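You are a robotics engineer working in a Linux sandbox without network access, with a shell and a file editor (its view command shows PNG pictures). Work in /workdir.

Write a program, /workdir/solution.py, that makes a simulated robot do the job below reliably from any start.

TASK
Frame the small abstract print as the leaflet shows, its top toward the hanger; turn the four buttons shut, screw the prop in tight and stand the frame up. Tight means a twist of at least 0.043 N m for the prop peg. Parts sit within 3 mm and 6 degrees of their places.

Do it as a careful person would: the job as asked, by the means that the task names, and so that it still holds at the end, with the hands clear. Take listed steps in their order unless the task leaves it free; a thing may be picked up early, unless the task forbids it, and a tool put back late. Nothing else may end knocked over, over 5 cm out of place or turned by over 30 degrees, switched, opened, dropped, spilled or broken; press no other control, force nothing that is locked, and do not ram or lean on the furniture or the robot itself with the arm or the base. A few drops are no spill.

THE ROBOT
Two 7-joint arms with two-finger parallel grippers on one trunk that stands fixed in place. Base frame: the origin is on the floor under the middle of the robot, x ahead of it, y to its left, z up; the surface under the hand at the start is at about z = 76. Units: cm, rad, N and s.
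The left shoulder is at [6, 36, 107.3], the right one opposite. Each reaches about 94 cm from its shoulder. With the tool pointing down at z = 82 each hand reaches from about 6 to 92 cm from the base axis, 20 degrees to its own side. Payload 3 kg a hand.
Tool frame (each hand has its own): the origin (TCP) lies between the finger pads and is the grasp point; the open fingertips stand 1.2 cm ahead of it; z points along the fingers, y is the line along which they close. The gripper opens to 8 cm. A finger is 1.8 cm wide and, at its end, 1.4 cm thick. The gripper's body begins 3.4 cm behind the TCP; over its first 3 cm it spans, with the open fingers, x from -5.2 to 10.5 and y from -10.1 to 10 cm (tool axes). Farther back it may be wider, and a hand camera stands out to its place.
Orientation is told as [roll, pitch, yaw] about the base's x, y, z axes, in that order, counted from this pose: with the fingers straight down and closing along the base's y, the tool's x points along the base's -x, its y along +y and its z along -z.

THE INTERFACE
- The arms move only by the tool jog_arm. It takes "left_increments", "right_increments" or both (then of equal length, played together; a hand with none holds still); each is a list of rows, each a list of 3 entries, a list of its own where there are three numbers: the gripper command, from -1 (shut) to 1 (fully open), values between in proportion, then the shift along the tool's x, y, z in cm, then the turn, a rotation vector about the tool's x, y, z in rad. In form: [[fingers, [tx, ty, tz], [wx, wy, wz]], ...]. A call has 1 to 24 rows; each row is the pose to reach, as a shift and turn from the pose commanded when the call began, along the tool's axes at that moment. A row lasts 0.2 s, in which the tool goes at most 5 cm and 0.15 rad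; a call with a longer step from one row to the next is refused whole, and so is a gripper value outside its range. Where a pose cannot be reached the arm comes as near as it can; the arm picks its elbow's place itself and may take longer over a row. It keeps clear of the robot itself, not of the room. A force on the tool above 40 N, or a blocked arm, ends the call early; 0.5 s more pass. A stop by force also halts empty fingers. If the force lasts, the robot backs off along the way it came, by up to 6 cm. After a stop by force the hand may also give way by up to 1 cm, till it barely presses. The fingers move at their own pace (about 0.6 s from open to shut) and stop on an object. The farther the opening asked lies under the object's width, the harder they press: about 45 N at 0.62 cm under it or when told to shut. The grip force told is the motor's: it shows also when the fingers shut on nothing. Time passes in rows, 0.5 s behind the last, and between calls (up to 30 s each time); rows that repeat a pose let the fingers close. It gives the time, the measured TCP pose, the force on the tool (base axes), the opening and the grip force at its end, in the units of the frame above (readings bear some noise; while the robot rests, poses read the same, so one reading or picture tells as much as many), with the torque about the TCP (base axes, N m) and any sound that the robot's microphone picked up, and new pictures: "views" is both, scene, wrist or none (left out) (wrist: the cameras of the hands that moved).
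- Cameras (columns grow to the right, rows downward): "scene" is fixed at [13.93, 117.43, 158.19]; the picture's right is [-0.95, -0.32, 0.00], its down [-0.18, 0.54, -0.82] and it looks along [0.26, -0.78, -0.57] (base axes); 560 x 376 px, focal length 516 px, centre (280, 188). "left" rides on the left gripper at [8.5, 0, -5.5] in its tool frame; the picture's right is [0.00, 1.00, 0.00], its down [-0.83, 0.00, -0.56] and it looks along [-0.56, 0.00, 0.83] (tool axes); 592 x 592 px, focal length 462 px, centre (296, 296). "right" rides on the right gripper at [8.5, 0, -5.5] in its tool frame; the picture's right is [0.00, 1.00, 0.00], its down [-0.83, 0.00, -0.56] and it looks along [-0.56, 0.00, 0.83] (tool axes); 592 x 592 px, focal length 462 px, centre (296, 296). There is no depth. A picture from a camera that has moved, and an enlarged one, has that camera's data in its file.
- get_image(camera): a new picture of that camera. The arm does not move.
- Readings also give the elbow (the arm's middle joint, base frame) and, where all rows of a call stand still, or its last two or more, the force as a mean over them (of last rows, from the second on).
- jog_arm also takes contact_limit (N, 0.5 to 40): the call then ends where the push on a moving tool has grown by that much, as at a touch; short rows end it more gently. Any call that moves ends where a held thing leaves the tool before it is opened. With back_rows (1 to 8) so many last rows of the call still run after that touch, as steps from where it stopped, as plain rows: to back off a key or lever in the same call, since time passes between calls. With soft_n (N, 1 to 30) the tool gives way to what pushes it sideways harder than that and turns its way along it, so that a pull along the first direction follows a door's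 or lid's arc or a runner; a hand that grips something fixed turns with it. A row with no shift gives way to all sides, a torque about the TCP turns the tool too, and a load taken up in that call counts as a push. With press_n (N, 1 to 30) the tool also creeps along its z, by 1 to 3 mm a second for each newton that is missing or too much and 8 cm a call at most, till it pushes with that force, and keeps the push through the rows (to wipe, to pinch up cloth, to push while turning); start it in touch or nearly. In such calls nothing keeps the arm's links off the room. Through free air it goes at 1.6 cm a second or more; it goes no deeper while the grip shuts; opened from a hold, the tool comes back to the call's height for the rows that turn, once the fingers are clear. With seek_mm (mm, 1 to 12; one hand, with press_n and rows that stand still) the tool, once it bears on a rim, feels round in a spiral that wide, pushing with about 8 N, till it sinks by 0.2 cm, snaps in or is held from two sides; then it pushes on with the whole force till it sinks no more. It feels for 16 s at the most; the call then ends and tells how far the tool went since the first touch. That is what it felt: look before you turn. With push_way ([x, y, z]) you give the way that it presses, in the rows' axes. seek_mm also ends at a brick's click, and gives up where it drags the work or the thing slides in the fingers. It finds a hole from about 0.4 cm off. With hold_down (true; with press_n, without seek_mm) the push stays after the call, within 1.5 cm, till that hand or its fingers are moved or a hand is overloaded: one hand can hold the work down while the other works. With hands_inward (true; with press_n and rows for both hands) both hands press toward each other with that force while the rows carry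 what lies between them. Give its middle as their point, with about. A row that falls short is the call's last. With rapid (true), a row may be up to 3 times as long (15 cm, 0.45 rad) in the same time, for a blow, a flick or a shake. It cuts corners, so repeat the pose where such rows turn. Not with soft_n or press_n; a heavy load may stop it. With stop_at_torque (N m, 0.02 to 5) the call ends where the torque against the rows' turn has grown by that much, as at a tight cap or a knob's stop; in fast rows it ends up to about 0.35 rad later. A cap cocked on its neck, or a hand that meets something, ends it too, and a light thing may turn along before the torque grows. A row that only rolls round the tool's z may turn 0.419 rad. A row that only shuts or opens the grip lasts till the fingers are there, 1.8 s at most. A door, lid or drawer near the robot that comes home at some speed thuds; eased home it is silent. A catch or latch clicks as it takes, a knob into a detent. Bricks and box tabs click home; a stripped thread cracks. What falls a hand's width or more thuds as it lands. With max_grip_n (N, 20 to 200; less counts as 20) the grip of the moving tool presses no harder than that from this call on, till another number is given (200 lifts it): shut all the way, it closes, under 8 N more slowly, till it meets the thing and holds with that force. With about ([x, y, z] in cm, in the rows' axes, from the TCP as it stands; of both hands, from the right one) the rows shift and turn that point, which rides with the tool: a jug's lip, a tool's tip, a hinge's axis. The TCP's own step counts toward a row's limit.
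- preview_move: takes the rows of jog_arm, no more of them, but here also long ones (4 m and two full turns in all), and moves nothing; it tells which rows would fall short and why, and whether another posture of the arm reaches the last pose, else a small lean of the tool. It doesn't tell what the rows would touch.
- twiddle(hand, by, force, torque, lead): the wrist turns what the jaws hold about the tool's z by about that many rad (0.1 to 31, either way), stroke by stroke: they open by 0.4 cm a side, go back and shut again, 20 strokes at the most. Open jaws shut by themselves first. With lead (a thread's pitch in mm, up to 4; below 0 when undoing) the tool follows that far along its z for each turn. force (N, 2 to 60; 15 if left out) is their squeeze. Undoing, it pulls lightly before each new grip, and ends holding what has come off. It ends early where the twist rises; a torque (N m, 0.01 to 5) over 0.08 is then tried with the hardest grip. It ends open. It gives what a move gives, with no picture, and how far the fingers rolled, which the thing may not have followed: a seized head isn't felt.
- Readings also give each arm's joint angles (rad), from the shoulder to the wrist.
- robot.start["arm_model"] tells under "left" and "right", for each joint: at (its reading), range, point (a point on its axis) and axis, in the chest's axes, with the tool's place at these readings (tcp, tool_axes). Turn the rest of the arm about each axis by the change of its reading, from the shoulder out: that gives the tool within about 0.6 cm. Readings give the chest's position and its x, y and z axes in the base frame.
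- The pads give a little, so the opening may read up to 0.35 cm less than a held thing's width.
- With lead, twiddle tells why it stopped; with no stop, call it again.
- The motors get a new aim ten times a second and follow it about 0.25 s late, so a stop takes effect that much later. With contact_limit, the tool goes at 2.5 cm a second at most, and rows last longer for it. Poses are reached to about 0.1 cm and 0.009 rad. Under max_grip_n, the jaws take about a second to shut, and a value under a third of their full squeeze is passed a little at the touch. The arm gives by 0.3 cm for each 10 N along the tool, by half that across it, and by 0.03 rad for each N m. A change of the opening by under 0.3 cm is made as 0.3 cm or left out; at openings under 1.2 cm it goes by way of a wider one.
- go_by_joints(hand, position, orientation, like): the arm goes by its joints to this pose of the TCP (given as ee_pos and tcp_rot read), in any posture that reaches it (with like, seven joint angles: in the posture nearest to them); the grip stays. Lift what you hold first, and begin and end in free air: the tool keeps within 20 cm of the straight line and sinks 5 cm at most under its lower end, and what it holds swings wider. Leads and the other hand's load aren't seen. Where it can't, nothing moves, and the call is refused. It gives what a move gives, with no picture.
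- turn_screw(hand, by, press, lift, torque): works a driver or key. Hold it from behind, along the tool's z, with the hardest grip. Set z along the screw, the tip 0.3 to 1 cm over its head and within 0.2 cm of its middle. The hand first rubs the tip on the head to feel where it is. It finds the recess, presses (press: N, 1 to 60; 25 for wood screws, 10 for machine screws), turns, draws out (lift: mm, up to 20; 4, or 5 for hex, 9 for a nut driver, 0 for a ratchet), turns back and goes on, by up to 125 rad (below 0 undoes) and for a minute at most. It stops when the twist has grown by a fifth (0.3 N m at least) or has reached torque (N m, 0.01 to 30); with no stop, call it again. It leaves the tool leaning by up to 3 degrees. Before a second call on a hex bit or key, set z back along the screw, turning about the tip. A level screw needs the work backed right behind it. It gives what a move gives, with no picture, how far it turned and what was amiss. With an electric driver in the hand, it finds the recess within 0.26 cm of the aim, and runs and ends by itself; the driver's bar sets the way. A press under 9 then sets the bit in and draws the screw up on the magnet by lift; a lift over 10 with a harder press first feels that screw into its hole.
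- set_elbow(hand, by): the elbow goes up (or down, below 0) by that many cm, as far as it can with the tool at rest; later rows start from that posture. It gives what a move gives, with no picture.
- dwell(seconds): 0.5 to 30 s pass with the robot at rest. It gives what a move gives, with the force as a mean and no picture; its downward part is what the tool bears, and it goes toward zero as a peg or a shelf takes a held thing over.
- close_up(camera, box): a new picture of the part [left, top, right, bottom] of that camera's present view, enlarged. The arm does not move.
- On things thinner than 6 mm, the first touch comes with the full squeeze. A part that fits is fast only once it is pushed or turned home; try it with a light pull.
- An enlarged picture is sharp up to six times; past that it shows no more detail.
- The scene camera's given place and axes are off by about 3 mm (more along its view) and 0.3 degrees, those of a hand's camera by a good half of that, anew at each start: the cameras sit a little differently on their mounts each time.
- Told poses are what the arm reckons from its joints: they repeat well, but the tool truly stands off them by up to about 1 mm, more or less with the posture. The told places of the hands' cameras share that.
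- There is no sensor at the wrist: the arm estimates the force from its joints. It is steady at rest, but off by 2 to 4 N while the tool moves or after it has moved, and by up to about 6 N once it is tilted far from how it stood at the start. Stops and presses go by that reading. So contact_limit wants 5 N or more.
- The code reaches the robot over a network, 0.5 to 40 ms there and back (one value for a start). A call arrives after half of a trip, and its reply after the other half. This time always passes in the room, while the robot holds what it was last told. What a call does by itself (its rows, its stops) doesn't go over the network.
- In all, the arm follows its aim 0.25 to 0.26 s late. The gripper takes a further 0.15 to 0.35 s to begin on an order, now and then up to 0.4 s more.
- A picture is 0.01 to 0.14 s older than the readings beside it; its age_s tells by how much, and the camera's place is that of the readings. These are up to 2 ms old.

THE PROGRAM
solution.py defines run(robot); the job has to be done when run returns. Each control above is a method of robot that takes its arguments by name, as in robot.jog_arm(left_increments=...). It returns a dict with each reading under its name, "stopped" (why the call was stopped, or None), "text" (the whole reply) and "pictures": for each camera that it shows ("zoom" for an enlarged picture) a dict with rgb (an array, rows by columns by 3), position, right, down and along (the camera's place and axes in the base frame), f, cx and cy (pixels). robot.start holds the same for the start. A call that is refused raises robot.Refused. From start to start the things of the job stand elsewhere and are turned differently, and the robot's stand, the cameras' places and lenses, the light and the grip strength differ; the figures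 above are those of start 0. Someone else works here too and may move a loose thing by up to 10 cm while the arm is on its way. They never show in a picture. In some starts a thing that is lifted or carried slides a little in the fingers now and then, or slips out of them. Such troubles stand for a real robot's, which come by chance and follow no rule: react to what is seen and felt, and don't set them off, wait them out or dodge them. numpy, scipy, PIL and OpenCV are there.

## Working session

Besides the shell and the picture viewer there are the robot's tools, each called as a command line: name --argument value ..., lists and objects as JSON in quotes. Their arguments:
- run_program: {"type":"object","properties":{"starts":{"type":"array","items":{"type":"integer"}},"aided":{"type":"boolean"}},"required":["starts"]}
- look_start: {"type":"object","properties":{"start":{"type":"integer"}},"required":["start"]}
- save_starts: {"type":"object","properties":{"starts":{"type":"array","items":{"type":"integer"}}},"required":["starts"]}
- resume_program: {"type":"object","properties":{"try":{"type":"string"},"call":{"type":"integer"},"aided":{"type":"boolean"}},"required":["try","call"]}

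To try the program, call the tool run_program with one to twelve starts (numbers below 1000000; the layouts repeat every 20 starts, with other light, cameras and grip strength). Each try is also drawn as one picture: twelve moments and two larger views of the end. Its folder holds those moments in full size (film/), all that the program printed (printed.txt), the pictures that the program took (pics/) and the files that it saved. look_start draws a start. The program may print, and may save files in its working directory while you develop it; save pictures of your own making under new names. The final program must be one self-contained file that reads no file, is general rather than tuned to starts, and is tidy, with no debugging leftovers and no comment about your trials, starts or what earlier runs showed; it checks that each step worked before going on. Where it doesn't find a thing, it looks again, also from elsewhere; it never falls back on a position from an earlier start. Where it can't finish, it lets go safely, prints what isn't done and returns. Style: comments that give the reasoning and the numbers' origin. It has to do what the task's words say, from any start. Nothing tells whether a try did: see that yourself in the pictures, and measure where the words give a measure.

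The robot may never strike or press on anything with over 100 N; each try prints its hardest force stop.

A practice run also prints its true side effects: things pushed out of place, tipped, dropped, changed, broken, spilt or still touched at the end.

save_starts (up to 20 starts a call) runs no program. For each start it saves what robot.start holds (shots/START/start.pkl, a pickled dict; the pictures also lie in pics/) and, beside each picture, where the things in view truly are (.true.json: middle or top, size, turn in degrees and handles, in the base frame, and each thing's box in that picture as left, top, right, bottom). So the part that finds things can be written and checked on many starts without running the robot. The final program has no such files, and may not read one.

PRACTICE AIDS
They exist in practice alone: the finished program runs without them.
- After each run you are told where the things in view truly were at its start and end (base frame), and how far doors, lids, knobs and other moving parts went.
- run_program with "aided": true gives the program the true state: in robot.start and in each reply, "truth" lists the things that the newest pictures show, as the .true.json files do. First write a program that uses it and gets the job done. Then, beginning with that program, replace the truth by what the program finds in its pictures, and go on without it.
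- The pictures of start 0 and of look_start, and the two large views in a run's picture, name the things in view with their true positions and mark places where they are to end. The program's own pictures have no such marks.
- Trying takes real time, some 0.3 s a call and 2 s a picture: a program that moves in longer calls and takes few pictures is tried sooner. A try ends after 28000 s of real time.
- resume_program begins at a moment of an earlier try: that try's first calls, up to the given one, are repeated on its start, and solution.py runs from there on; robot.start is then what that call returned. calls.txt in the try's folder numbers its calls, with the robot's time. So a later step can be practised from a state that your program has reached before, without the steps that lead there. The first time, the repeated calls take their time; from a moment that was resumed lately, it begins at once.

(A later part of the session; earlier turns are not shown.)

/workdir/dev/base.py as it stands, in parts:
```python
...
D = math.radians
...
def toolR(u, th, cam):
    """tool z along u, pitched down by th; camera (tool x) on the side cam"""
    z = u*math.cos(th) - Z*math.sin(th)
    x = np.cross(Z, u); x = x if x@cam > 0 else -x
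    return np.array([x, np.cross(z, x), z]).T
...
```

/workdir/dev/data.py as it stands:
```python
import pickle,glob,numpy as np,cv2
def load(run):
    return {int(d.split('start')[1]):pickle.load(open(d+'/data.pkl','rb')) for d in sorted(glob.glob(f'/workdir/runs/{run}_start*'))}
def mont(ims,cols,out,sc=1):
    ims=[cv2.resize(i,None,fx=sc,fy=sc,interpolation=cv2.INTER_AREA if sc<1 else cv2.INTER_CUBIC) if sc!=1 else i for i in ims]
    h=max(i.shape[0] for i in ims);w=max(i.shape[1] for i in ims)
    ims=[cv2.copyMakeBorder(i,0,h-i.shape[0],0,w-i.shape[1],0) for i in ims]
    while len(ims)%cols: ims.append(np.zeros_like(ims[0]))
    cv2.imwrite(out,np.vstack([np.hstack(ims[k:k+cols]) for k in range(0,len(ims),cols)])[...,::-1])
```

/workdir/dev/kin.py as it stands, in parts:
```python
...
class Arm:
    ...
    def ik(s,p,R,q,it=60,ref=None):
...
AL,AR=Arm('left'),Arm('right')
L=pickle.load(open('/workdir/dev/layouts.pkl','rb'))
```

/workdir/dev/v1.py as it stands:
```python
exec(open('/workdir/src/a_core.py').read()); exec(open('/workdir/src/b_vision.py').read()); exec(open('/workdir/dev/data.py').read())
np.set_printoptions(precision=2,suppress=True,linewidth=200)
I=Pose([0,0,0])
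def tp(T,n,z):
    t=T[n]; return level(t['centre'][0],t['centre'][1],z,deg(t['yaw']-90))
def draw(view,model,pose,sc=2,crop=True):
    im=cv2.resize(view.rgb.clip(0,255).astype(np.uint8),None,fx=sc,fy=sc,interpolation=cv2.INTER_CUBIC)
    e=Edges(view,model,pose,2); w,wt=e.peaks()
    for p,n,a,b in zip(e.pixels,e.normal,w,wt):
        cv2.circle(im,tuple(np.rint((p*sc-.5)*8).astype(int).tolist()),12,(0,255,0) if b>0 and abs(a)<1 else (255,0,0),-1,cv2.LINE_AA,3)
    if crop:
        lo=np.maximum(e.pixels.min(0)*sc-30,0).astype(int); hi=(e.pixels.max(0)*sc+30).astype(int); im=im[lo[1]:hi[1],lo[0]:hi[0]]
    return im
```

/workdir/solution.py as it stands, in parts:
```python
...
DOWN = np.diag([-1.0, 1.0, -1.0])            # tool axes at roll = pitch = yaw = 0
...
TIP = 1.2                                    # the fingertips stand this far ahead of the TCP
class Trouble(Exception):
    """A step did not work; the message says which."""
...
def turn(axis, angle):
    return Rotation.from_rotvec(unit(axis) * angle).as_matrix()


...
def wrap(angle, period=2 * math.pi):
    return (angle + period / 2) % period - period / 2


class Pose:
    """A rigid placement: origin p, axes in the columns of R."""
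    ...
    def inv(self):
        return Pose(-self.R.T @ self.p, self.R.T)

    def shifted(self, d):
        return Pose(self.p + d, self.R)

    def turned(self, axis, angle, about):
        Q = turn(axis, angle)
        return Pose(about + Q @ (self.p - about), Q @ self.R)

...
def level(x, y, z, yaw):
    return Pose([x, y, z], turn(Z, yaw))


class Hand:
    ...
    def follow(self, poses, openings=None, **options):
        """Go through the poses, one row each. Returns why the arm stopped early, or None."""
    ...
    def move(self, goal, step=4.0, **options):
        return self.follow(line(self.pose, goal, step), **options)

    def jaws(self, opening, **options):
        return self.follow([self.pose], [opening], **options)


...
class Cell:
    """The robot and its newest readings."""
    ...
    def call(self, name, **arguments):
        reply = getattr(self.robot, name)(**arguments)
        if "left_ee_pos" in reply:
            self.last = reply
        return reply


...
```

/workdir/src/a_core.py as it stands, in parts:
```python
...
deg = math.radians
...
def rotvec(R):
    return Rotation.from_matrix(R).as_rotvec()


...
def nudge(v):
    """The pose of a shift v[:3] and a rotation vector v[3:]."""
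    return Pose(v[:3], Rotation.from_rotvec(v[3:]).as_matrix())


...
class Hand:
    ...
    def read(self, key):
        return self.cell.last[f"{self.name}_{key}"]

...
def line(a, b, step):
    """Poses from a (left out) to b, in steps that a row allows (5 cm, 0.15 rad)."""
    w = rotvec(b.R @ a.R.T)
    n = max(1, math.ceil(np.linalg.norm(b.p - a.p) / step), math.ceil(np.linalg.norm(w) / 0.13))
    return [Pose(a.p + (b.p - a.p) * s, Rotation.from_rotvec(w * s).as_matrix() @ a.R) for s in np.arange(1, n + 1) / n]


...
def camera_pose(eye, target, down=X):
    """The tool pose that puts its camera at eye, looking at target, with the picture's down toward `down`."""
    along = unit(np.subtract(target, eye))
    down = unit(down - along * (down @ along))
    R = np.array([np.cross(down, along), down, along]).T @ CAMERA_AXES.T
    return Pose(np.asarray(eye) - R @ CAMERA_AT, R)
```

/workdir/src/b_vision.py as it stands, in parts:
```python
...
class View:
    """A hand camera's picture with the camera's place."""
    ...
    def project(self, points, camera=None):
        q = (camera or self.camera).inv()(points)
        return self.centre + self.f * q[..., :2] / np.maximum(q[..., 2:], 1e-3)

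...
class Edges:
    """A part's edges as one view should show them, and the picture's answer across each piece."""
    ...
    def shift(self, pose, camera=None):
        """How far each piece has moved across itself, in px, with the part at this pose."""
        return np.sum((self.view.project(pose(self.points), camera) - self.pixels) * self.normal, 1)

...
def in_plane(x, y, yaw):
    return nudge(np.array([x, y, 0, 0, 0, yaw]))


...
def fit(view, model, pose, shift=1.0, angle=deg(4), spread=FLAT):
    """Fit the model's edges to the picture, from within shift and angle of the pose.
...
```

View /tmp/m1.png

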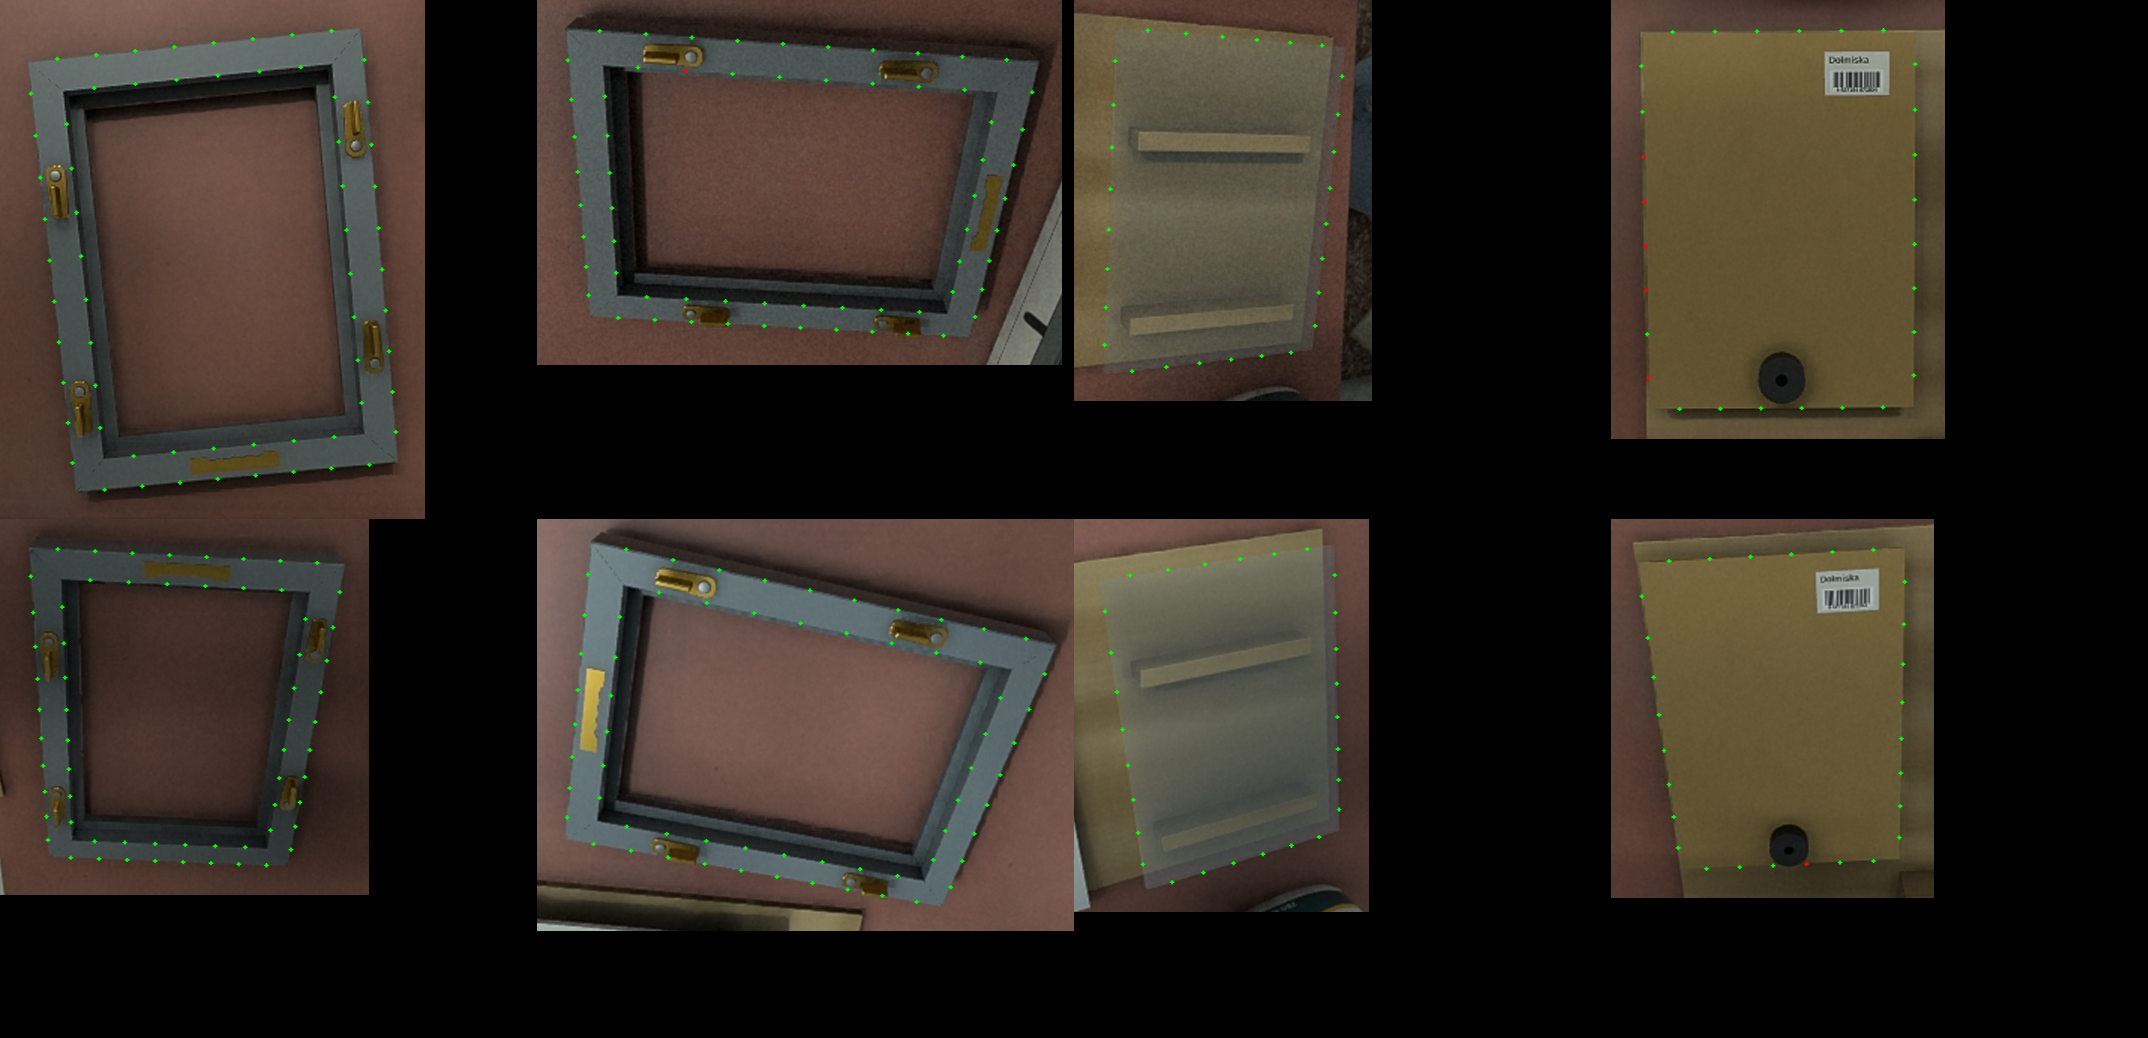

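```bash
cd /workdir; cat >> src/b_vision.py <<'E'


def calibrate(views, frame):
    """How the camera sits on its mount, from views of the frame all round. Returns that and the frame's pose."""
    seen = [Edges(view, frame_edges, fit(view, frame_edges, frame, spread=LOOSE)[0], 2) for view in views]
    peaks = [edges.peaks() for edges in seen]

    def misfit(v):
        # The mount is told to about 2 mm and 0.2 degrees, each pose of the arm to about 0.3 mm.
        mount, pose = nudge(v[:6] * np.repeat([0.2, deg(0.2)], 3)), frame * in_plane(*v[6:9])
        parts = [v[:6], v[9:]]
        for edges, (where, weight), arm in zip(seen, peaks, v[9:].reshape(-1, 6) * np.repeat([0.03, deg(0.03)], 3)):
            parts.append((edges.shift(pose, edges.view.told * mount * nudge(arm)) - where) * weight / 0.3)
        return np.concatenate(parts)

    v = least_squares(misfit, np.zeros(9 + 6 * len(views)), loss="soft_l1").x
    return nudge(v[:6] * np.repeat([0.2, deg(0.2)], 3)), frame * in_plane(*v[6:9])
E
sed -i 's/^FLAT = .*/&\nLOOSE = np.array([5, 5, 0.3, 0.005, 0.005, 1])  # the same, seen by a camera whose place is less sure/' src/b_vision.py
cat > /tmp/t.py <<'E'
exec(open('/workdir/dev/v1.py').read())
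Dd=load('011'); acc={}
for s,d in Dd.items():
    T=d['truth']; M={}
    F0=tp(T,'small photo frame',78.2); out=[]
    for h in 'lr':
        vs=[View(d[k],I) for k in ('frame'+h.upper(),f'cal{h}0',f'cal{h}1',f'cal{h}2')]
        M[h],F=calibrate(vs,F0); out.append(F)
        print(s,h,'mount',M[h].p,np.degrees(rotvec(M[h].R)),'frame',F.p-F0.p,'%.2f'%np.degrees(F.yaw-F0.yaw))
    line_=''
    for k,n,m,z in [('frameR','small photo frame',frame_edges,78.2),('frameL','small photo frame',frame_edges,78.2),('mount','window mount',mount_edges,78.9),('pane2','small pane',pane_edges,78.9),('print','small abstract print',board_edges,78.9),('backing','small backing board',board_edges,78.9)]:
        v=View(d[k],M[d[k]['hand'][0]]); P0=tp(T,n,z); P,q=fit(v,m,P0)
        line_+=' %s%s'%(k[:2],(P.p-P0.p)[:2])
        e=Edges(v,m,P,3); w,wt=e.peaks(); sc=np.sum((v.project(P(e.points+e.out*0.01))-e.pixels)*e.normal,1)/0.01
        for i in range(len(w)):
            ax=int(abs(e.out[i,1])>.5)
            if wt[i]>0: acc.setdefault((k[:5],'xy'[ax],round(e.points[i,ax],2)),[]).append(w[i]/sc[i]*e.out[i,ax])
    print('   ',line_)
print('; '.join('%s %s %.2f: %+.3f'%(*k,np.median(v)) for k,v in sorted(acc.items())))
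E
python3 /tmp/t.py
```

```text
13 l mount [ 0.12 -0.12 -0.02] [-0.06  0.06  0.  ] frame [-0.02  0.07  0.  ] 0.17
13 r mount [-0.01 -0.03  0.04] [0.14 0.06 0.22] frame [0.   0.02 0.  ] 0.02
     fr[0.03 0.08] fr[-0.01  0.08] mo[-0.02  0.1 ] pa[0.05 0.09] pr[-0.09  0.03] ba[-0.01 -0.05]
14 l mount [-0.08 -0.03 -0.38] [ 0.18  0.03 -0.  ] frame [ 0.09 -0.02  0.  ] -0.14
14 r mount [-0.15  0.06 -0.09] [ 0.16 -0.09 -0.  ] frame [0.11 0.   0.  ] -0.10
     fr[0.13 0.  ] fr[ 0.13 -0.03] mo[ 0.11 -0.02] pa[0.14 0.03] pr[ 0.12 -0.02] ba[0.14 0.02]
17 l mount [-0.12  0.05 -0.  ] [ 0.07 -0.04  0.02] frame [0.06 0.01 0.  ] -0.44
17 r mount [-0.09  0.02  0.07] [-0.02  0.15  0.05] frame [-0.07 -0.    0.  ] -0.55
     fr[-0.06  0.04] fr[0.07 0.01] mo[0.03 0.01] pa[0.03 0.04] pr[-0.11  0.06] ba[-0.02 -0.05]
19 l mount [-0.08 -0.01 -0.14] [-0.27  0.1   0.07] frame [-0.02  0.02  0.  ] -0.23
19 r mount [ 0.14 -0.1   0.26] [ 0.07 -0.01 -0.02] frame [-0.11  0.04  0.  ] -0.27
     fr[-0.1   0.07] fr[ 0.02 -0.  ] mo[-0.04  0.05] pa[0.   0.03] pr[-0.1   0.11] ba[-0.12  0.08]
5 l mount [ 0.13 -0.16 -0.14] [-0.05 -0.   -0.07] frame [-0.02  0.08  0.  ] -0.04
5 r mount [0.12 0.02 0.2 ] [-0.08 -0.03 -0.12] frame [0.03 0.13 0.  ] -0.14
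     fr[0.02 0.13] fr[0.01 0.1 ] mo[-0.09  0.14] pa[0.08 0.12] pr[-0.05  0.17] ba[-0.08  0.11]
9 l mount [-0.04  0.12  0.19] [-0.05 -0.06 -0.06] frame [ 0.03 -0.03  0.  ] -0.04
9 r mount [ 0.07  0.02 -0.19] [-0.11 -0.16 -0.14] frame [-0.1   0.01  0.  ] 0.02
     fr[-0.1   0.01] fr[ 0.02 -0.07] mo[ 0.05 -0.02] pa[0.13 0.04] pr[-0.    0.07] ba[-0.03 -0.03]
backi x -8.90: -0.030; backi x 8.90: +0.037; backi y -6.35: -0.014; backi y 6.35: +0.011; frame x -10.55: -0.009; frame x -9.00: +0.001; frame x 9.00: -0.000; frame x 10.55: +0.006; frame y -8.00: +0.001; frame y -6.45: +0.004; frame y 6.45: -0.005; frame y 8.00: +0.000; mount x -8.90: -0.039; mount x -6.85: -0.149; mount x 6.85: +0.046; mount x 8.90: +0.010; mount y -6.35: -0.025; mount y -4.60: -0.013; mount y 4.60: +0.012; mount y 6.35: +0.024; pane2 x -8.90: -0.001; pane2 x 8.90: +0.001; pane2 y -6.35: +0.017; pane2 y 6.35: -0.010; print x -8.90: -0.042; print x 8.90: +0.032; print y -6.35: -0.025; print y 6.35: +0.025
```

```bash
cd /workdir; sed -i 's/^WINDOW = .*/WINDOW = np.array([6.95, 4.62])/' src/b_vision.py; cat > /tmp/k2.py <<'E'
exec(open('/workdir/dev/kin.py').read()); exec(open('/workdir/src/a_core.py').read())
def m(A,p,R,q7=0):
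    q0=np.array([0,0.1,0,2.1,0,1,q7]); q,e=A.ik(p,R,q0,it=80,ref=q0)
    mg=np.minimum(q-A.rg[:,0],A.rg[:,1]-q); return '%.2f/%d'%(mg.min(),mg.argmin()+1) if e<0.3 else ' --   '
for i in (17,13,12,1,4,5,16,3,9):
    T=L[i]; pr=np.array(T['small abstract print']['centre']); mo=np.array(T['window mount']['centre']); pa=np.array(T['small pane']['centre'])
    f=np.array([pr[0],(pr[1]+mo[1])/2,77]); s='%2d %5.1f %5.1f gap %.1f'%(i,f[0],f[1],mo[1]-pr[1]-12.7)
    s+=' pane60 '+m(AL,pa+[0,7,0],toolR(-Y,D(60),-X))+' 45 '+m(AL,pa+[0,4,8],toolR(-Y,D(45),-X))+' up '+m(AL,pa+[0,4,15],toolR(-Y,D(45),-X))
    for th in(42,50): s+=' ins%d '%th+m(AL,f+[0,3,8.5],toolR(-Y,D(th),-X))+' hov '+m(AL,f+[0,3,15.5],toolR(-Y,D(th),-X))
    s+=' rel '+m(AL,f+[0,5,3],toolR(-Y,D(60),-X))
    w=camera_pose(f+[0,-12,37],f+[0,0,6],-Y); s+=' watch '+m(AR,w.p,w.R,-1.5)
    w=camera_pose(f+[0,-16,35],f+[0,0,6],X); s+=' watch2 '+m(AR,w.p,w.R,0)
    print(s)
E
python3 /tmp/k2.py
```

```text
17  31.9   1.6 gap 22.4 pane60 0.13/4 45 0.09/4 up 0.07/4 ins42 0.30/4 hov 0.23/4 ins50 0.33/4 hov 0.24/4 rel 0.40/4 watch 0.08/4 watch2 0.62/4
13  31.6   9.9 gap 32.3 pane60 0.38/4 45 0.41/4 up 0.41/4 ins42 0.14/4 hov 0.06/4 ins50 0.15/4 hov 0.07/4 rel 0.23/4 watch 0.22/4 watch2 0.73/4
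12  31.0  15.4 gap 26.7 pane60 0.44/4 45 0.48/4 up 0.48/4 ins42 0.05/4 hov  --    ins50 0.05/4 hov  --    rel 0.14/4 watch 0.34/4 watch2 0.81/4
 1  37.0   5.4 gap 25.8 pane60 0.33/4 45 0.34/4 up 0.33/4 ins42 0.34/4 hov 0.27/4 ins50 0.35/4 hov 0.28/4 rel 0.41/4 watch 0.27/4 watch2 0.82/4
 4  37.3   1.2 gap 26.9 pane60 0.32/4 45 0.31/4 up 0.30/4 ins42 0.42/4 hov 0.36/4 ins50 0.44/4 hov 0.37/4 rel 0.50/4 watch 0.23/4 watch2 0.78/4
 5  46.3  19.8 gap 21.9 pane60 0.80/4 45 0.85/4 up 0.85/4 ins42 0.46/4 hov 0.42/4 ins50 0.44/4 hov 0.41/4 rel 0.47/4 watch 0.76/4 watch2 1.28/2
16  45.7  18.7 gap 24.4 pane60 0.80/4 45 0.84/4 up 0.85/4 ins42 0.45/4 hov 0.40/4 ins50 0.43/4 hov 0.39/4 rel 0.46/4 watch 0.72/4 watch2 1.32/2
 3  57.2   2.4 gap 28.1 pane60 0.89/4 45 0.91/4 up 0.91/4 ins42 0.91/4 hov 0.87/4 ins50 0.89/4 hov 0.87/4 rel 0.85/6 watch 0.83/4 watch2 1.19/2
 9  66.4   5.5 gap 25.3 pane60 1.01/2 45 1.11/2 up 1.23/2 ins42 1.03/2 hov 1.14/4 ins50 1.06/2 hov 1.14/4 rel 0.98/2 watch 0.92/7 watch2  --   
```

```bash
cd /workdir; cat > src/c_steps.py <<'E'


# ---------------------------------------------------------------- handling
LEDGE = -1.25        # the rebate's floor, from the frame's back
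OVERLAP = 1.2        # so much of the 1.75 cm pad takes hold of a plate
CARRY_TILT = deg(42)  # a plate held by its faces keeps the wide gripper body clear of the table from here up


def tool_down(point, yaw):
    return Pose(point, turn(Z, yaw) @ DOWN)


def under_edge(edge, inward, pitch, opening, overlap, camera):
    """The tool pose, pitched down toward `inward`, whose lower pad bears on `edge` at `overlap` from its tip."""
    z = inward * math.cos(pitch) - Z * math.sin(pitch)
    x = np.cross(Z, inward)
    x *= np.sign(x @ camera)
    up = inward * math.sin(pitch) + Z * math.cos(pitch)
    return Pose(edge + up * opening / 2 + z * (overlap - TIP), np.array([x, np.cross(z, x), z]).T)


def slant_gap(slant):
    """The opening at which one pad is on a plate's edge and the other's tip on its face."""
    return OVERLAP * math.tan(slant) + THICK / math.cos(slant)


def entering(frame, seat, tilt, gap, height):
    """A plate with its left side raised by tilt, its low edge `gap` from the rebate's right wall and `height` over seat."""
    return frame * Pose([0, gap - REBATE[1], seat + height], turn(X, tilt)) * Pose([0, PLATE[1], THICK])


class Job:
    def __init__(self, robot):
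        self.cell = Cell(robot)
        self.left, self.right = self.cell.left, self.cell.right

    def go(self, hand, goal, step=4.0):
        """Move through free air; a stop or a pose out of reach is trouble."""
        stopped = hand.move(goal, step)
        miss = goal.inv() * hand.pose
        if stopped or np.linalg.norm(miss.p) > 0.5 or np.linalg.norm(rotvec(miss.R)) > 0.05:
            raise Trouble(f"the {hand.name} arm did not get to {goal.p.round(1)}: {stopped or 'out of reach'}")

    def picture(self, hand):
        return View(self.cell.call("get_image", camera=hand.name)["pictures"][hand.name], hand.mount_error)

    def look(self, hand, eye, target, down=X):
        hand.move(camera_pose(eye, target, down))
        return self.picture(hand)

    def look_down(self, hand, part, aside=(0, 0)):
        """A picture from 34 cm over the part, or from as near to there as the arm reaches well."""
        return self.look(hand, [np.clip(part.p[0] - 2 + aside[0], 30, 52), part.p[1] + aside[1], TABLE + 37], part.p)

    def park(self, hand):
        hand.move(camera_pose([28, 38 * hand.side, 124], [46, 38 * hand.side, TABLE]))

    def calibrate(self, hand):
        views = [self.look_down(hand, self.frame)]
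        self.frame = fit(views[0], frame_edges, self.frame, spread=LOOSE)[0]
        self.frame = level(*self.frame.p[:2], TABLE + FRAME_DEPTH, self.frame.yaw)
        for yaw in (80, 0, -80)[::hand.side]:
            way = turn(Z, deg(yaw)) @ X
            views.append(self.look(hand, self.frame.p - way * 17 + Z * 31, self.frame.p, way))
        hand.mount_error, self.frame = calibrate(views, self.frame)
        self.park(hand)

    def square_frame(self, goal):
        hand = self.left
        end = min((-1, 1), key=lambda s: self.frame([s, 0, 0])[0])
        half_turn = end == 1
        rail = self.frame([end * (FRAME[0] + REBATE[0]) / 2, 0, TIP - 1.05])
        grip = tool_down(rail, wrap(self.frame.yaw, math.pi) + math.pi / 2)
        hand.asked = 3.0
        self.go(hand, grip.shifted(Z * 8))
        self.go(hand, grip, 2)
        hand.jaws(0, max_grip_n=200)
        say(hand, 'rail')
        lift = Z * (4.5 if half_turn else 0.3)
        held = self.frame.inv() * hand.pose
        self.go(hand, hand.pose.shifted(lift), 1.5)
        angle = wrap(goal.yaw - self.frame.yaw + math.pi / 2 * half_turn) - math.pi / 2 * half_turn
        start = self.frame.shifted(lift)
        n = 30 if half_turn else 10
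        hand.follow([start.turned(Z, angle * s, start.p).shifted((goal.p - self.frame.p) * s) * held for s in np.arange(1, n + 1) / n])
        say(hand, 'moved')
        hand.move(goal * held, 1)
        hand.jaws(3)
        self.go(hand, hand.pose.shifted(Z * 10))
        self.frame = goal

    def pinch_up(self, hand, plate, pitch, camera):
        inward = -plate.R[:, 1]
        edge = plate([0, PLATE[1], -THICK])
        up = inward * math.sin(pitch) + Z * math.cos(pitch)
        wide = slant_gap(pitch) + 0.7
        start = under_edge(edge - up * 0.7, inward, pitch, wide, OVERLAP, camera)
        hand.asked = wide
        self.go(hand, start.shifted(Z * 9))
        hand.follow([start.shifted(Z * h) for h in (6, 3, 1.5, 0.8, 0.3, 0)])
        say(hand, 'at edge')
        for opening in (wide - 0.6, wide - 1.2, 0):
            hand.jaws(opening, max_grip_n=20)
        say(hand, 'pinched')
        pivot = edge + inward * (PLATE[1] + 5)
        def rolled(s):
            tilt, now = CARRY_TILT * s, pitch + (CARRY_TILT - pitch) * s
            at = pivot + (PLATE[1] + 5) * (Z * math.sin(tilt) - inward * math.cos(tilt))
            return under_edge(at, inward, now, slant_gap(now - tilt), OVERLAP, camera)
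        for part in np.split(np.arange(1, 19) / 18, 3):
            hand.follow([rolled(s) for s in part])
            say(hand, 'roll')
        hand.jaws(0, max_grip_n=200)
        hand.move(hand.pose.shifted(Z * 7), 1.5)
        say(hand, 'lifted')

    def watch_frame(self):
        right = -self.frame.R[:, 1]
        view = self.look(self.right, self.frame.p + right * 12 + Z * 36, self.frame.p + Z * 5, right)
        self.frame, hits = fit(view, frame_edges, self.frame)
        print('frame', self.frame.p.round(2), round(math.degrees(self.frame.yaw), 2), hits)

    def lay_in(self, model, seat):
        hand = self.left
        hover = entering(self.frame, seat, CARRY_TILT, 0.5, 6)
        nominal = under_edge(hover([0, PLATE[1], -THICK]), -self.frame.R[:, 1], CARRY_TILT, THICK, OVERLAP, -X)
        self.go(hand, Pose([hand.pose.p[0], nominal.p[1], nominal.p[2]], nominal.R))
        self.go(hand, nominal)
        held = nominal.inv() * hover
        for _ in range(3):
            view = self.picture(self.right)
            plate, hits = fit(view, model, hand.pose * held, spread=np.array([5, 5, 0.15, 0.01, 0.01, 1]))
            held = hand.pose.inv() * plate
            off = hover.inv() * plate
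            print('in hand', off.p.round(3), np.degrees(rotvec(off.R)).round(2), hits)
            if np.abs(off.p).max() < 0.03 and np.abs(rotvec(off.R)).max() < 0.002:
                break
            hand.move(hover * held.inv())
        hand.follow([entering(self.frame, seat, CARRY_TILT, 0.5, h) * held.inv() for h in (4.5, 3, 2, 2, 2)])
        for k in range(2):
            hand.move(entering(self.frame, seat, CARRY_TILT, 0.5, 2) * held.inv())
            print('   miss', (entering(self.frame, seat, CARRY_TILT, 0.5, 2).inv() * hand.pose * held).p.round(3))
        hand.follow([entering(self.frame, seat, CARRY_TILT, g, h) * held.inv()
                     for g, h in ((0.5, 1.5), (0.5, 1), (0.5, 0.6), (0.5, 0.3), (0.5, 0.1), (0.35, 0.1), (0.2, 0.1))])
        say(hand, 'in')
        self.picture(self.right); snap('in')
        inward = -self.frame.R[:, 1]
        here = hand.pose
        overlap = TIP - (held([0, PLATE[1], -THICK]))[2]
        def lowered(tilt, pitch, opening, overlap):
            edge = entering(self.frame, seat, tilt, THICK * math.sin(tilt), 0)([0, PLATE[1], -THICK])
            return under_edge(edge, inward, pitch, opening, overlap, -X)
        hand.jaws(1.5)
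        self.picture(self.right); snap('opened')
        end_pitch = deg(66)
        end_tilt = math.asin((0.3 - seat + overlap * math.sin(end_pitch)) / (2 * PLATE[1]))
        s = np.arange(1, 17) / 16
        tilts, pitches = deg(39) + (end_tilt - deg(39)) * s, CARRY_TILT + (end_pitch - CARRY_TILT) * s
        openings = np.minimum(1.5 + 8 * s, 5)
        hand.follow([lowered(t, p, w, overlap) for t, p, w in zip(tilts, pitches, openings)], list(openings))
        say(hand, 'lowered')
        self.picture(self.right); snap('lowered')
        hand.move(hand.pose.shifted(-inward * 1.2), 0.15)
        say(hand, 'out')
        self.picture(self.right); snap('out')
        hand.move(hand.pose.shifted(Z * 12))
        self.picture(self.right); snap('done')
E
cat > dev/dbg.py <<'E'


# ---- dev only
import pickle
TRUTH={}
_call=Cell.call
def _logged(self,name,**k):
    o=_call(self,name,**k)
    for t in o.get('truth',None) or []: TRUTH[t['name']]=t
    if o.get('stopped'): print('STOP',name,o['stopped'])
    return o
Cell.call=_logged
def say(h,tag=''):
    print('%-8s'%tag,h.name[0],h.pose.p.round(2),'F',h.read('ft_force'),'w',h.read('opening'),h.read('finger_force'))
def snap(tag,names=('small pane','window mount','small abstract print','small backing board')):
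    f=TRUTH.get('small photo frame')
    if not f: return
    s='  truth %s: frame %s %s;'%(tag,f['centre'][:2],f['yaw'])
    for n in names:
        t=TRUTH.get(n)
        if t and np.hypot(*(np.subtract(t['centre'],f['centre'])[:2]))<9: s+=' %s %s yaw %s tilt %s z %s;'%(n.split()[-1],np.subtract(t['centre'],f['centre'])[:2].round(1),t['yaw'],t['tilt'],t['foot_top_z'])
    print(s)
def tp(n,z,sym=True):
    t=TRUTH[n]; a=deg(t['yaw']-90); return level(t['centre'][0],t['centre'][1],z,wrap(a,math.pi) if sym else wrap(a))
E
cat > dev/d2.py <<'E'
def run(robot):
    j=Job(robot); L,R=j.left,j.right
    j.park(R); j.park(L)
    j.look(R,[28,-17,128],[46,-17,78]); j.look(L,[28,33,128],[46,33,78])
    j.frame=tp('small photo frame',78.2,False)
    pane,mount,prt=[tp(n,ON_RAILS) for n in('small pane','window mount','small abstract print')]
    j.park(L); j.calibrate(R); j.calibrate(L)
    j.square_frame(level(max(prt.p[0],39),(prt.p[1]+mount.p[1])/2,78.2,0))
    pane,hits=fit(j.look_down(L,pane,(-12,-12)),pane_edges,pane); print(pane.p,hits)
    j.watch_frame()
    j.pinch_up(L,pane,deg(60),-X)
    j.lay_in(pane_edges,LEDGE)
E
cat > dev/b.sh <<'E'
#!/bin/sh
cd /workdir; cat src/*.py dev/dbg.py dev/$1.py > solution.py; python3 -m py_compile solution.py
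E
chmod +x dev/b.sh; dev/b.sh d2
```

```text
(no output)
```

run_program --starts '[14]' --aided true

```text
start 14: the program ran to its end; ended at 99 s after 69 calls; force stops 0; side effects: none; picture: runs/012_start14/film.png
truly, at the start (base frame, cm): small photo frame middle [60.7, 6.4, 77.1], turned -95.0 degrees; small pane middle [45.9, 43.0, 78.7], turned -87.0 degrees; window mount middle [46.6, 27.0, 78.7], turned -87.0 degrees; small abstract print middle [47.1, -14.9, 78.8], turned -89.0 degrees; small backing board middle [47.5, -30.9, 79.3], turned 91.0 degrees; prop peg middle [59.9, -22.5, 80.8], turned -88.0 degrees; spray bottle trigger middle [62.4, 48.6, 98.5], turned to -0.0 degrees (shut 0.0, open 20.0); spray bottle middle [63.0, 45.0, 89.5], turned -80.0 degrees; dry-wipe marker middle [67.6, 34.6, 76.9], turned -108.0 degrees; marker cap middle [72.5, 33.0, 76.9], turned -108.0 degrees; pane board middle [46.3, 35.0, 77.3], turned -87.0 degrees; tumbler middle [78.0, 36.0, 80.6], turned -90.0 degrees; lower left turn button middle [55.3, 14.1, 78.6], turned to 0.0 degrees (shut 0.0, open 180.0); upper left turn button middle [65.8, 13.2, 78.6], turned to 0.0 degrees (shut 0.0, open 180.0); print board middle [49.8, -22.8, 77.6], turned -89.0 degrees; checked cloth middle [69.8, -33.3, 76.6], its own corners [[76.4, -37.8, 76.5], [78.1, -40.7, 76.3], [78.7, -40.0, 76.1], [70.2, -32.2, 76.9]], 26% lying open
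truly, at the end (base frame, cm): small photo frame middle [47.2, 7.0, 77.1], turned 90.0 degrees; small pane middle [47.2, 6.9, 77.1], turned -90.0 degrees; window mount middle [46.6, 27.0, 78.7], turned -87.0 degrees; small abstract print middle [47.1, -14.9, 78.8], turned -89.0 degrees; small backing board middle [47.5, -30.9, 79.3], turned 91.0 degrees; prop peg middle [59.9, -22.5, 80.8], turned -88.0 degrees; lower right turn button middle [51.2, 14.1, 78.6], turned to 0.0 degrees (shut 0.0, open 180.0); upper right turn button middle [40.7, 14.2, 78.6], turned to 0.0 degrees (shut 0.0, open 180.0); upper left turn button middle [42.6, -0.2, 78.6], turned to 0.0 degrees (shut 0.0, open 180.0); lower left turn button middle [53.1, -0.3, 78.6], turned to 0.0 degrees (shut 0.0, open 180.0); left table drawer middle [54.7, 19.0, 67.1], slid to 0.0 (shut 0.0, open 34.0); pane board middle [46.3, 35.0, 77.3], turned -87.0 degrees; print board middle [49.8, -22.8, 77.6], turned -89.0 degrees; dry-wipe marker middle [67.6, 34.6, 76.9], turned -108.0 degrees; marker cap middle [72.5, 33.0, 76.9], turned -108.0 degrees; spray bottle middle [63.0, 45.0, 89.5], turned -80.0 degrees
truly, parts that move: spray bottle trigger turns from 0 (shut) to 20 (open) degrees: -0 at the start, -0 to -0 on the way, -0 at the end; lower left turn button turns from 0 (shut) to 180 (open) degrees: 0 at the start, 0 to 0 on the way, 0 at the end; upper left turn button turns from 0 (shut) to 180 (open) degrees: 0 at the start, 0 to 0 on the way, 0 at the end; lower right turn button turns from 0 (shut) to 180 (open) degrees: 0 at the start, 0 to 0 on the way, 0 at the end; upper right turn button turns from 0 (shut) to 180 (open) degrees: 0 at the start, 0 to 0 on the way, 0 at the end; left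 table drawer slides from 0 (shut) to 340 (open) mm: 0 at the start, 0 to 0 on the way, 0 at the end
rail     l [51.07  7.19 78.35] F [0.5, -0.2, 1.6] w 1.51 31.2
moved    l [56.79  6.12 82.79] F [0.0, 1.4, 0.4] w 1.51 31.6
[45.95681946 43.03810711 78.89996   ] [1. 1. 1. 1.]
frame [47.27  6.09 78.2 ] -0.45 [1.         1.         0.94444444 1.        ]
at edge  l [45.7  48.53 79.11] F [1.3, -0.6, 3.6] w 3.42 0.3
pinched  l [45.73 48.54 79.28] F [0.8, -1.5, 6.8] w 2.52 18.0
roll     l [45.62 48.43 81.65] F [1.1, -2.1, 2.1] w 1.32 16.5
roll     l [45.82 47.75 84.06] F [0.2, -2.2, 1.7] w 0.69 16.8
roll     l [45.79 46.42 86.32] F [0.7, -1.0, 0.6] w 0.27 18.0
lifted   l [45.78 46.36 93.28] F [1.7, -1.2, -0.4] w 0.25 31.3
in hand [ 0.029 -0.139  0.188] [ 0.07 -0.24 -0.13] [1. 1. 1. 1.]
in hand [0.026 0.02  0.028] [ 0.14 -0.26 -0.14] [1. 1. 1. 1.]
in hand [-0.022 -0.011 -0.005] [-0.18  0.24  0.1 ] [1. 1. 1. 1.]
   miss [0.013 0.057 0.022]
   miss [-0.046 -0.07   0.002]
in       l [47.19  9.32 85.65] F [2.0, -2.0, 2.1] w 0.23 31.3
  truth in: frame [47.1, 6.1] 90.0; pane [ 0.  -1.6] yaw -90.0 tilt 42 z [77.0, 85.8];
  truth opened: frame [47.1, 6.1] 90.0; pane [ 0.  -1.4] yaw -90.0 tilt 39 z [77.0, 85.2];
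lowered  l [47.37  9.87 80.92] F [-1.4, -1.6, 10.9] w 4.98 0.0
  truth lowered: frame [47.1, 5.8] 90.0; pane [ 0.1 -0.2] yaw -90.0 tilt 11 z [76.9, 79.6];
out      l [47.45 10.96 80.89] F [-0.3, -4.5, 10.4] w 4.94 0.0
  truth out: frame [47.2, 6.9] 89.0; pane [ 0.1 -0.2] yaw -91.0 tilt 11 z [76.9, 79.6];
  truth done: frame [47.2, 7.0] 90.0; pane [ 0.  -0.1] yaw -90.0 tilt 0 z [77.0, 77.3];
```

```bash
cd /workdir; cat > dev/d3.py <<'E'
def run(robot):
    j=Job(robot); L,R=j.left,j.right
    j.park(R)
    cmd=L.pose
    def to(g,step=4,rep=0,tag=''):
        nonlocal cmd
        ps=line(cmd,g,step)+[g]*rep; here=cmd.inv()
        j.cell.call('jog_arm',left_increments=[[1,(here*q).p.tolist(),rotvec((here*q).R).tolist()] for q in ps]); cmd=g
        err(tag)
    def err(tag):
        print('%-8s'%tag,(L.pose.p-cmd.p).round(3),np.degrees(rotvec(L.pose.R@cmd.R.T)).round(2))
    g=under_edge(np.array([48,12,95.]),-Y,deg(42),0.3,1.2,-X)
    to(g,tag='far')
    for k in range(3): j.cell.call('dwell',seconds=0.5); err('dwell')
    j.cell.call('dwell',seconds=5); err('dwell5')
    for k in range(3): g=g.shifted(-Z*2); to(g,1,tag='down')
    j.cell.call('dwell',seconds=1); err('dwell')
    for k in range(4): g=g.shifted(X*0.03); to(g,tag='x+.03')
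    for k in range(4): g=g.shifted(-X*0.03); to(g,tag='x-.03')
    for k in range(3): g=g.turned(Z,deg(0.15),g.p); to(g,tag='yaw+')
    to(g.shifted(Z*3)); to(g,0.5,tag='updown'); to(g,rep=5,tag='still')
E
dev/b.sh d3
```

```text
(no output)
```

run_program --starts '[14]'

```text
start 14: the program ran to its end; ended at 29 s after 24 calls; force stops 0; side effects: none; picture: runs/013_start14/film.png
truly, at the start (base frame, cm): small photo frame middle [60.7, 6.4, 77.1], turned -95.0 degrees; small pane middle [45.9, 43.0, 78.7], turned -87.0 degrees; window mount middle [46.6, 27.0, 78.7], turned -87.0 degrees; small abstract print middle [47.1, -14.9, 78.8], turned -89.0 degrees; small backing board middle [47.5, -30.9, 79.3], turned 91.0 degrees; prop peg middle [59.9, -22.5, 80.8], turned -88.0 degrees; spray bottle trigger middle [62.4, 48.6, 98.5], turned to -0.0 degrees (shut 0.0, open 20.0); spray bottle middle [63.0, 45.0, 89.5], turned -80.0 degrees; dry-wipe marker middle [67.6, 34.6, 76.9], turned -108.0 degrees; marker cap middle [72.5, 33.0, 76.9], turned -108.0 degrees; pane board middle [46.3, 35.0, 77.3], turned -87.0 degrees; tumbler middle [78.0, 36.0, 80.6], turned -90.0 degrees; lower left turn button middle [55.3, 14.1, 78.6], turned to 0.0 degrees (shut 0.0, open 180.0); upper left turn button middle [65.8, 13.2, 78.6], turned to 0.0 degrees (shut 0.0, open 180.0); print board middle [49.8, -22.8, 77.6], turned -89.0 degrees; checked cloth middle [69.8, -33.3, 76.6], its own corners [[76.4, -37.8, 76.5], [78.1, -40.7, 76.3], [78.7, -40.0, 76.1], [70.2, -32.2, 76.9]], 26% lying open
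truly, at the end (base frame, cm): small photo frame middle [60.7, 6.4, 77.1], turned -95.0 degrees; small pane middle [45.9, 43.0, 78.7], turned -87.0 degrees; window mount middle [46.6, 27.0, 78.7], turned -87.0 degrees; small abstract print middle [47.1, -14.9, 78.8], turned -89.0 degrees; small backing board middle [47.5, -30.9, 79.3], turned 91.0 degrees; prop peg middle [59.9, -22.5, 80.8], turned -88.0 degrees; lower left turn button middle [55.3, 14.1, 78.6], turned to 0.0 degrees (shut 0.0, open 180.0); lower right turn button middle [56.1, -0.4, 78.6], turned to 0.0 degrees (shut 0.0, open 180.0); upper left turn button middle [65.8, 13.2, 78.6], turned to 0.0 degrees (shut 0.0, open 180.0); left table drawer middle [54.7, 19.0, 67.1], slid to 0.0 (shut 0.0, open 34.0); pane board middle [46.3, 35.0, 77.3], turned -87.0 degrees; dry-wipe marker middle [67.6, 34.6, 76.9], turned -108.0 degrees; marker cap middle [72.5, 33.0, 76.9], turned -108.0 degrees; spray bottle middle [63.0, 45.0, 89.5], turned -80.0 degrees; framing leaflet middle [85.0, 11.8, 88.4], turned -90.0 degrees; print board middle [49.8, -22.8, 77.6], turned -89.0 degrees
truly, parts that move: spray bottle trigger turns from 0 (shut) to 20 (open) degrees: -0 at the start, -0 to -0 on the way, -0 at the end; lower left turn button turns from 0 (shut) to 180 (open) degrees: 0 at the start, 0 to 0 on the way, 0 at the end; upper left turn button turns from 0 (shut) to 180 (open) degrees: 0 at the start, 0 to 0 on the way, 0 at the end; lower right turn button turns from 0 (shut) to 180 (open) degrees: 0 at the start, 0 to 0 on the way, 0 at the end; upper right turn button turns from 0 (shut) to 180 (open) degrees: 0 at the start, 0 to 0 on the way, 0 at the end; left table drawer slides from 0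 (shut) to 340 (open) mm: 0 at the start, 0 to 0 on the way, 0 at the end
far      [-0.07  -0.01  -0.041] [-0.19 -0.23 -0.11]
dwell    [-0.03   0.02  -0.041] [-0.07 -0.11 -0.11]
dwell    [-0.03   0.02  -0.041] [-0.07 -0.11 -0.11]
dwell    [-0.03   0.03  -0.041] [-0.07 -0.11 -0.11]
dwell5   [-0.03   0.03  -0.041] [-0.07 -0.11 -0.11]
down     [-0.02   0.02   0.009] [-0.19  0.   -0.11]
down     [-0.05   0.04  -0.031] [-0.19 -0.06 -0.11]
down     [-0.02   0.03  -0.011] [-0.19 -0.06 -0.11]
dwell    [-0.02   0.04  -0.021] [-0.13 -0.11 -0.06]
x+.03    [-0.06   0.04  -0.021] [-0.13 -0.11 -0.06]
x+.03    [-0.01   0.02  -0.051] [-0.13  0.   -0.06]
x+.03    [-0.05   0.03  -0.031] [-0.13 -0.11 -0.06]
x+.03    [-0.08   0.03  -0.031] [-0.13 -0.11 -0.06]
x-.03    [-0.05   0.03  -0.031] [-0.13 -0.11 -0.06]
x-.03    [-0.02   0.03  -0.031] [-0.13 -0.11 -0.06]
x-.03    [ 0.01   0.03  -0.031] [-0.13 -0.11 -0.06]
x-.03    [ 0.04   0.03  -0.031] [-0.13 -0.11 -0.06]
yaw+     [ 0.04   0.03  -0.031] [-0.13 -0.11 -0.21]
yaw+     [ 0.03   0.03  -0.031] [-0.13 -0.    0.1 ]
yaw+     [ 0.03   0.03  -0.031] [-0.13 -0.12 -0.05]
         [-0.06   0.06  -0.041] [-0.01 -0.    0.07]
updown   [ 0.03   0.02  -0.011] [-0.18 -0.12 -0.05]
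still    [ 0.02   0.03  -0.021] [-0.13 -0.12 -0.05]
```

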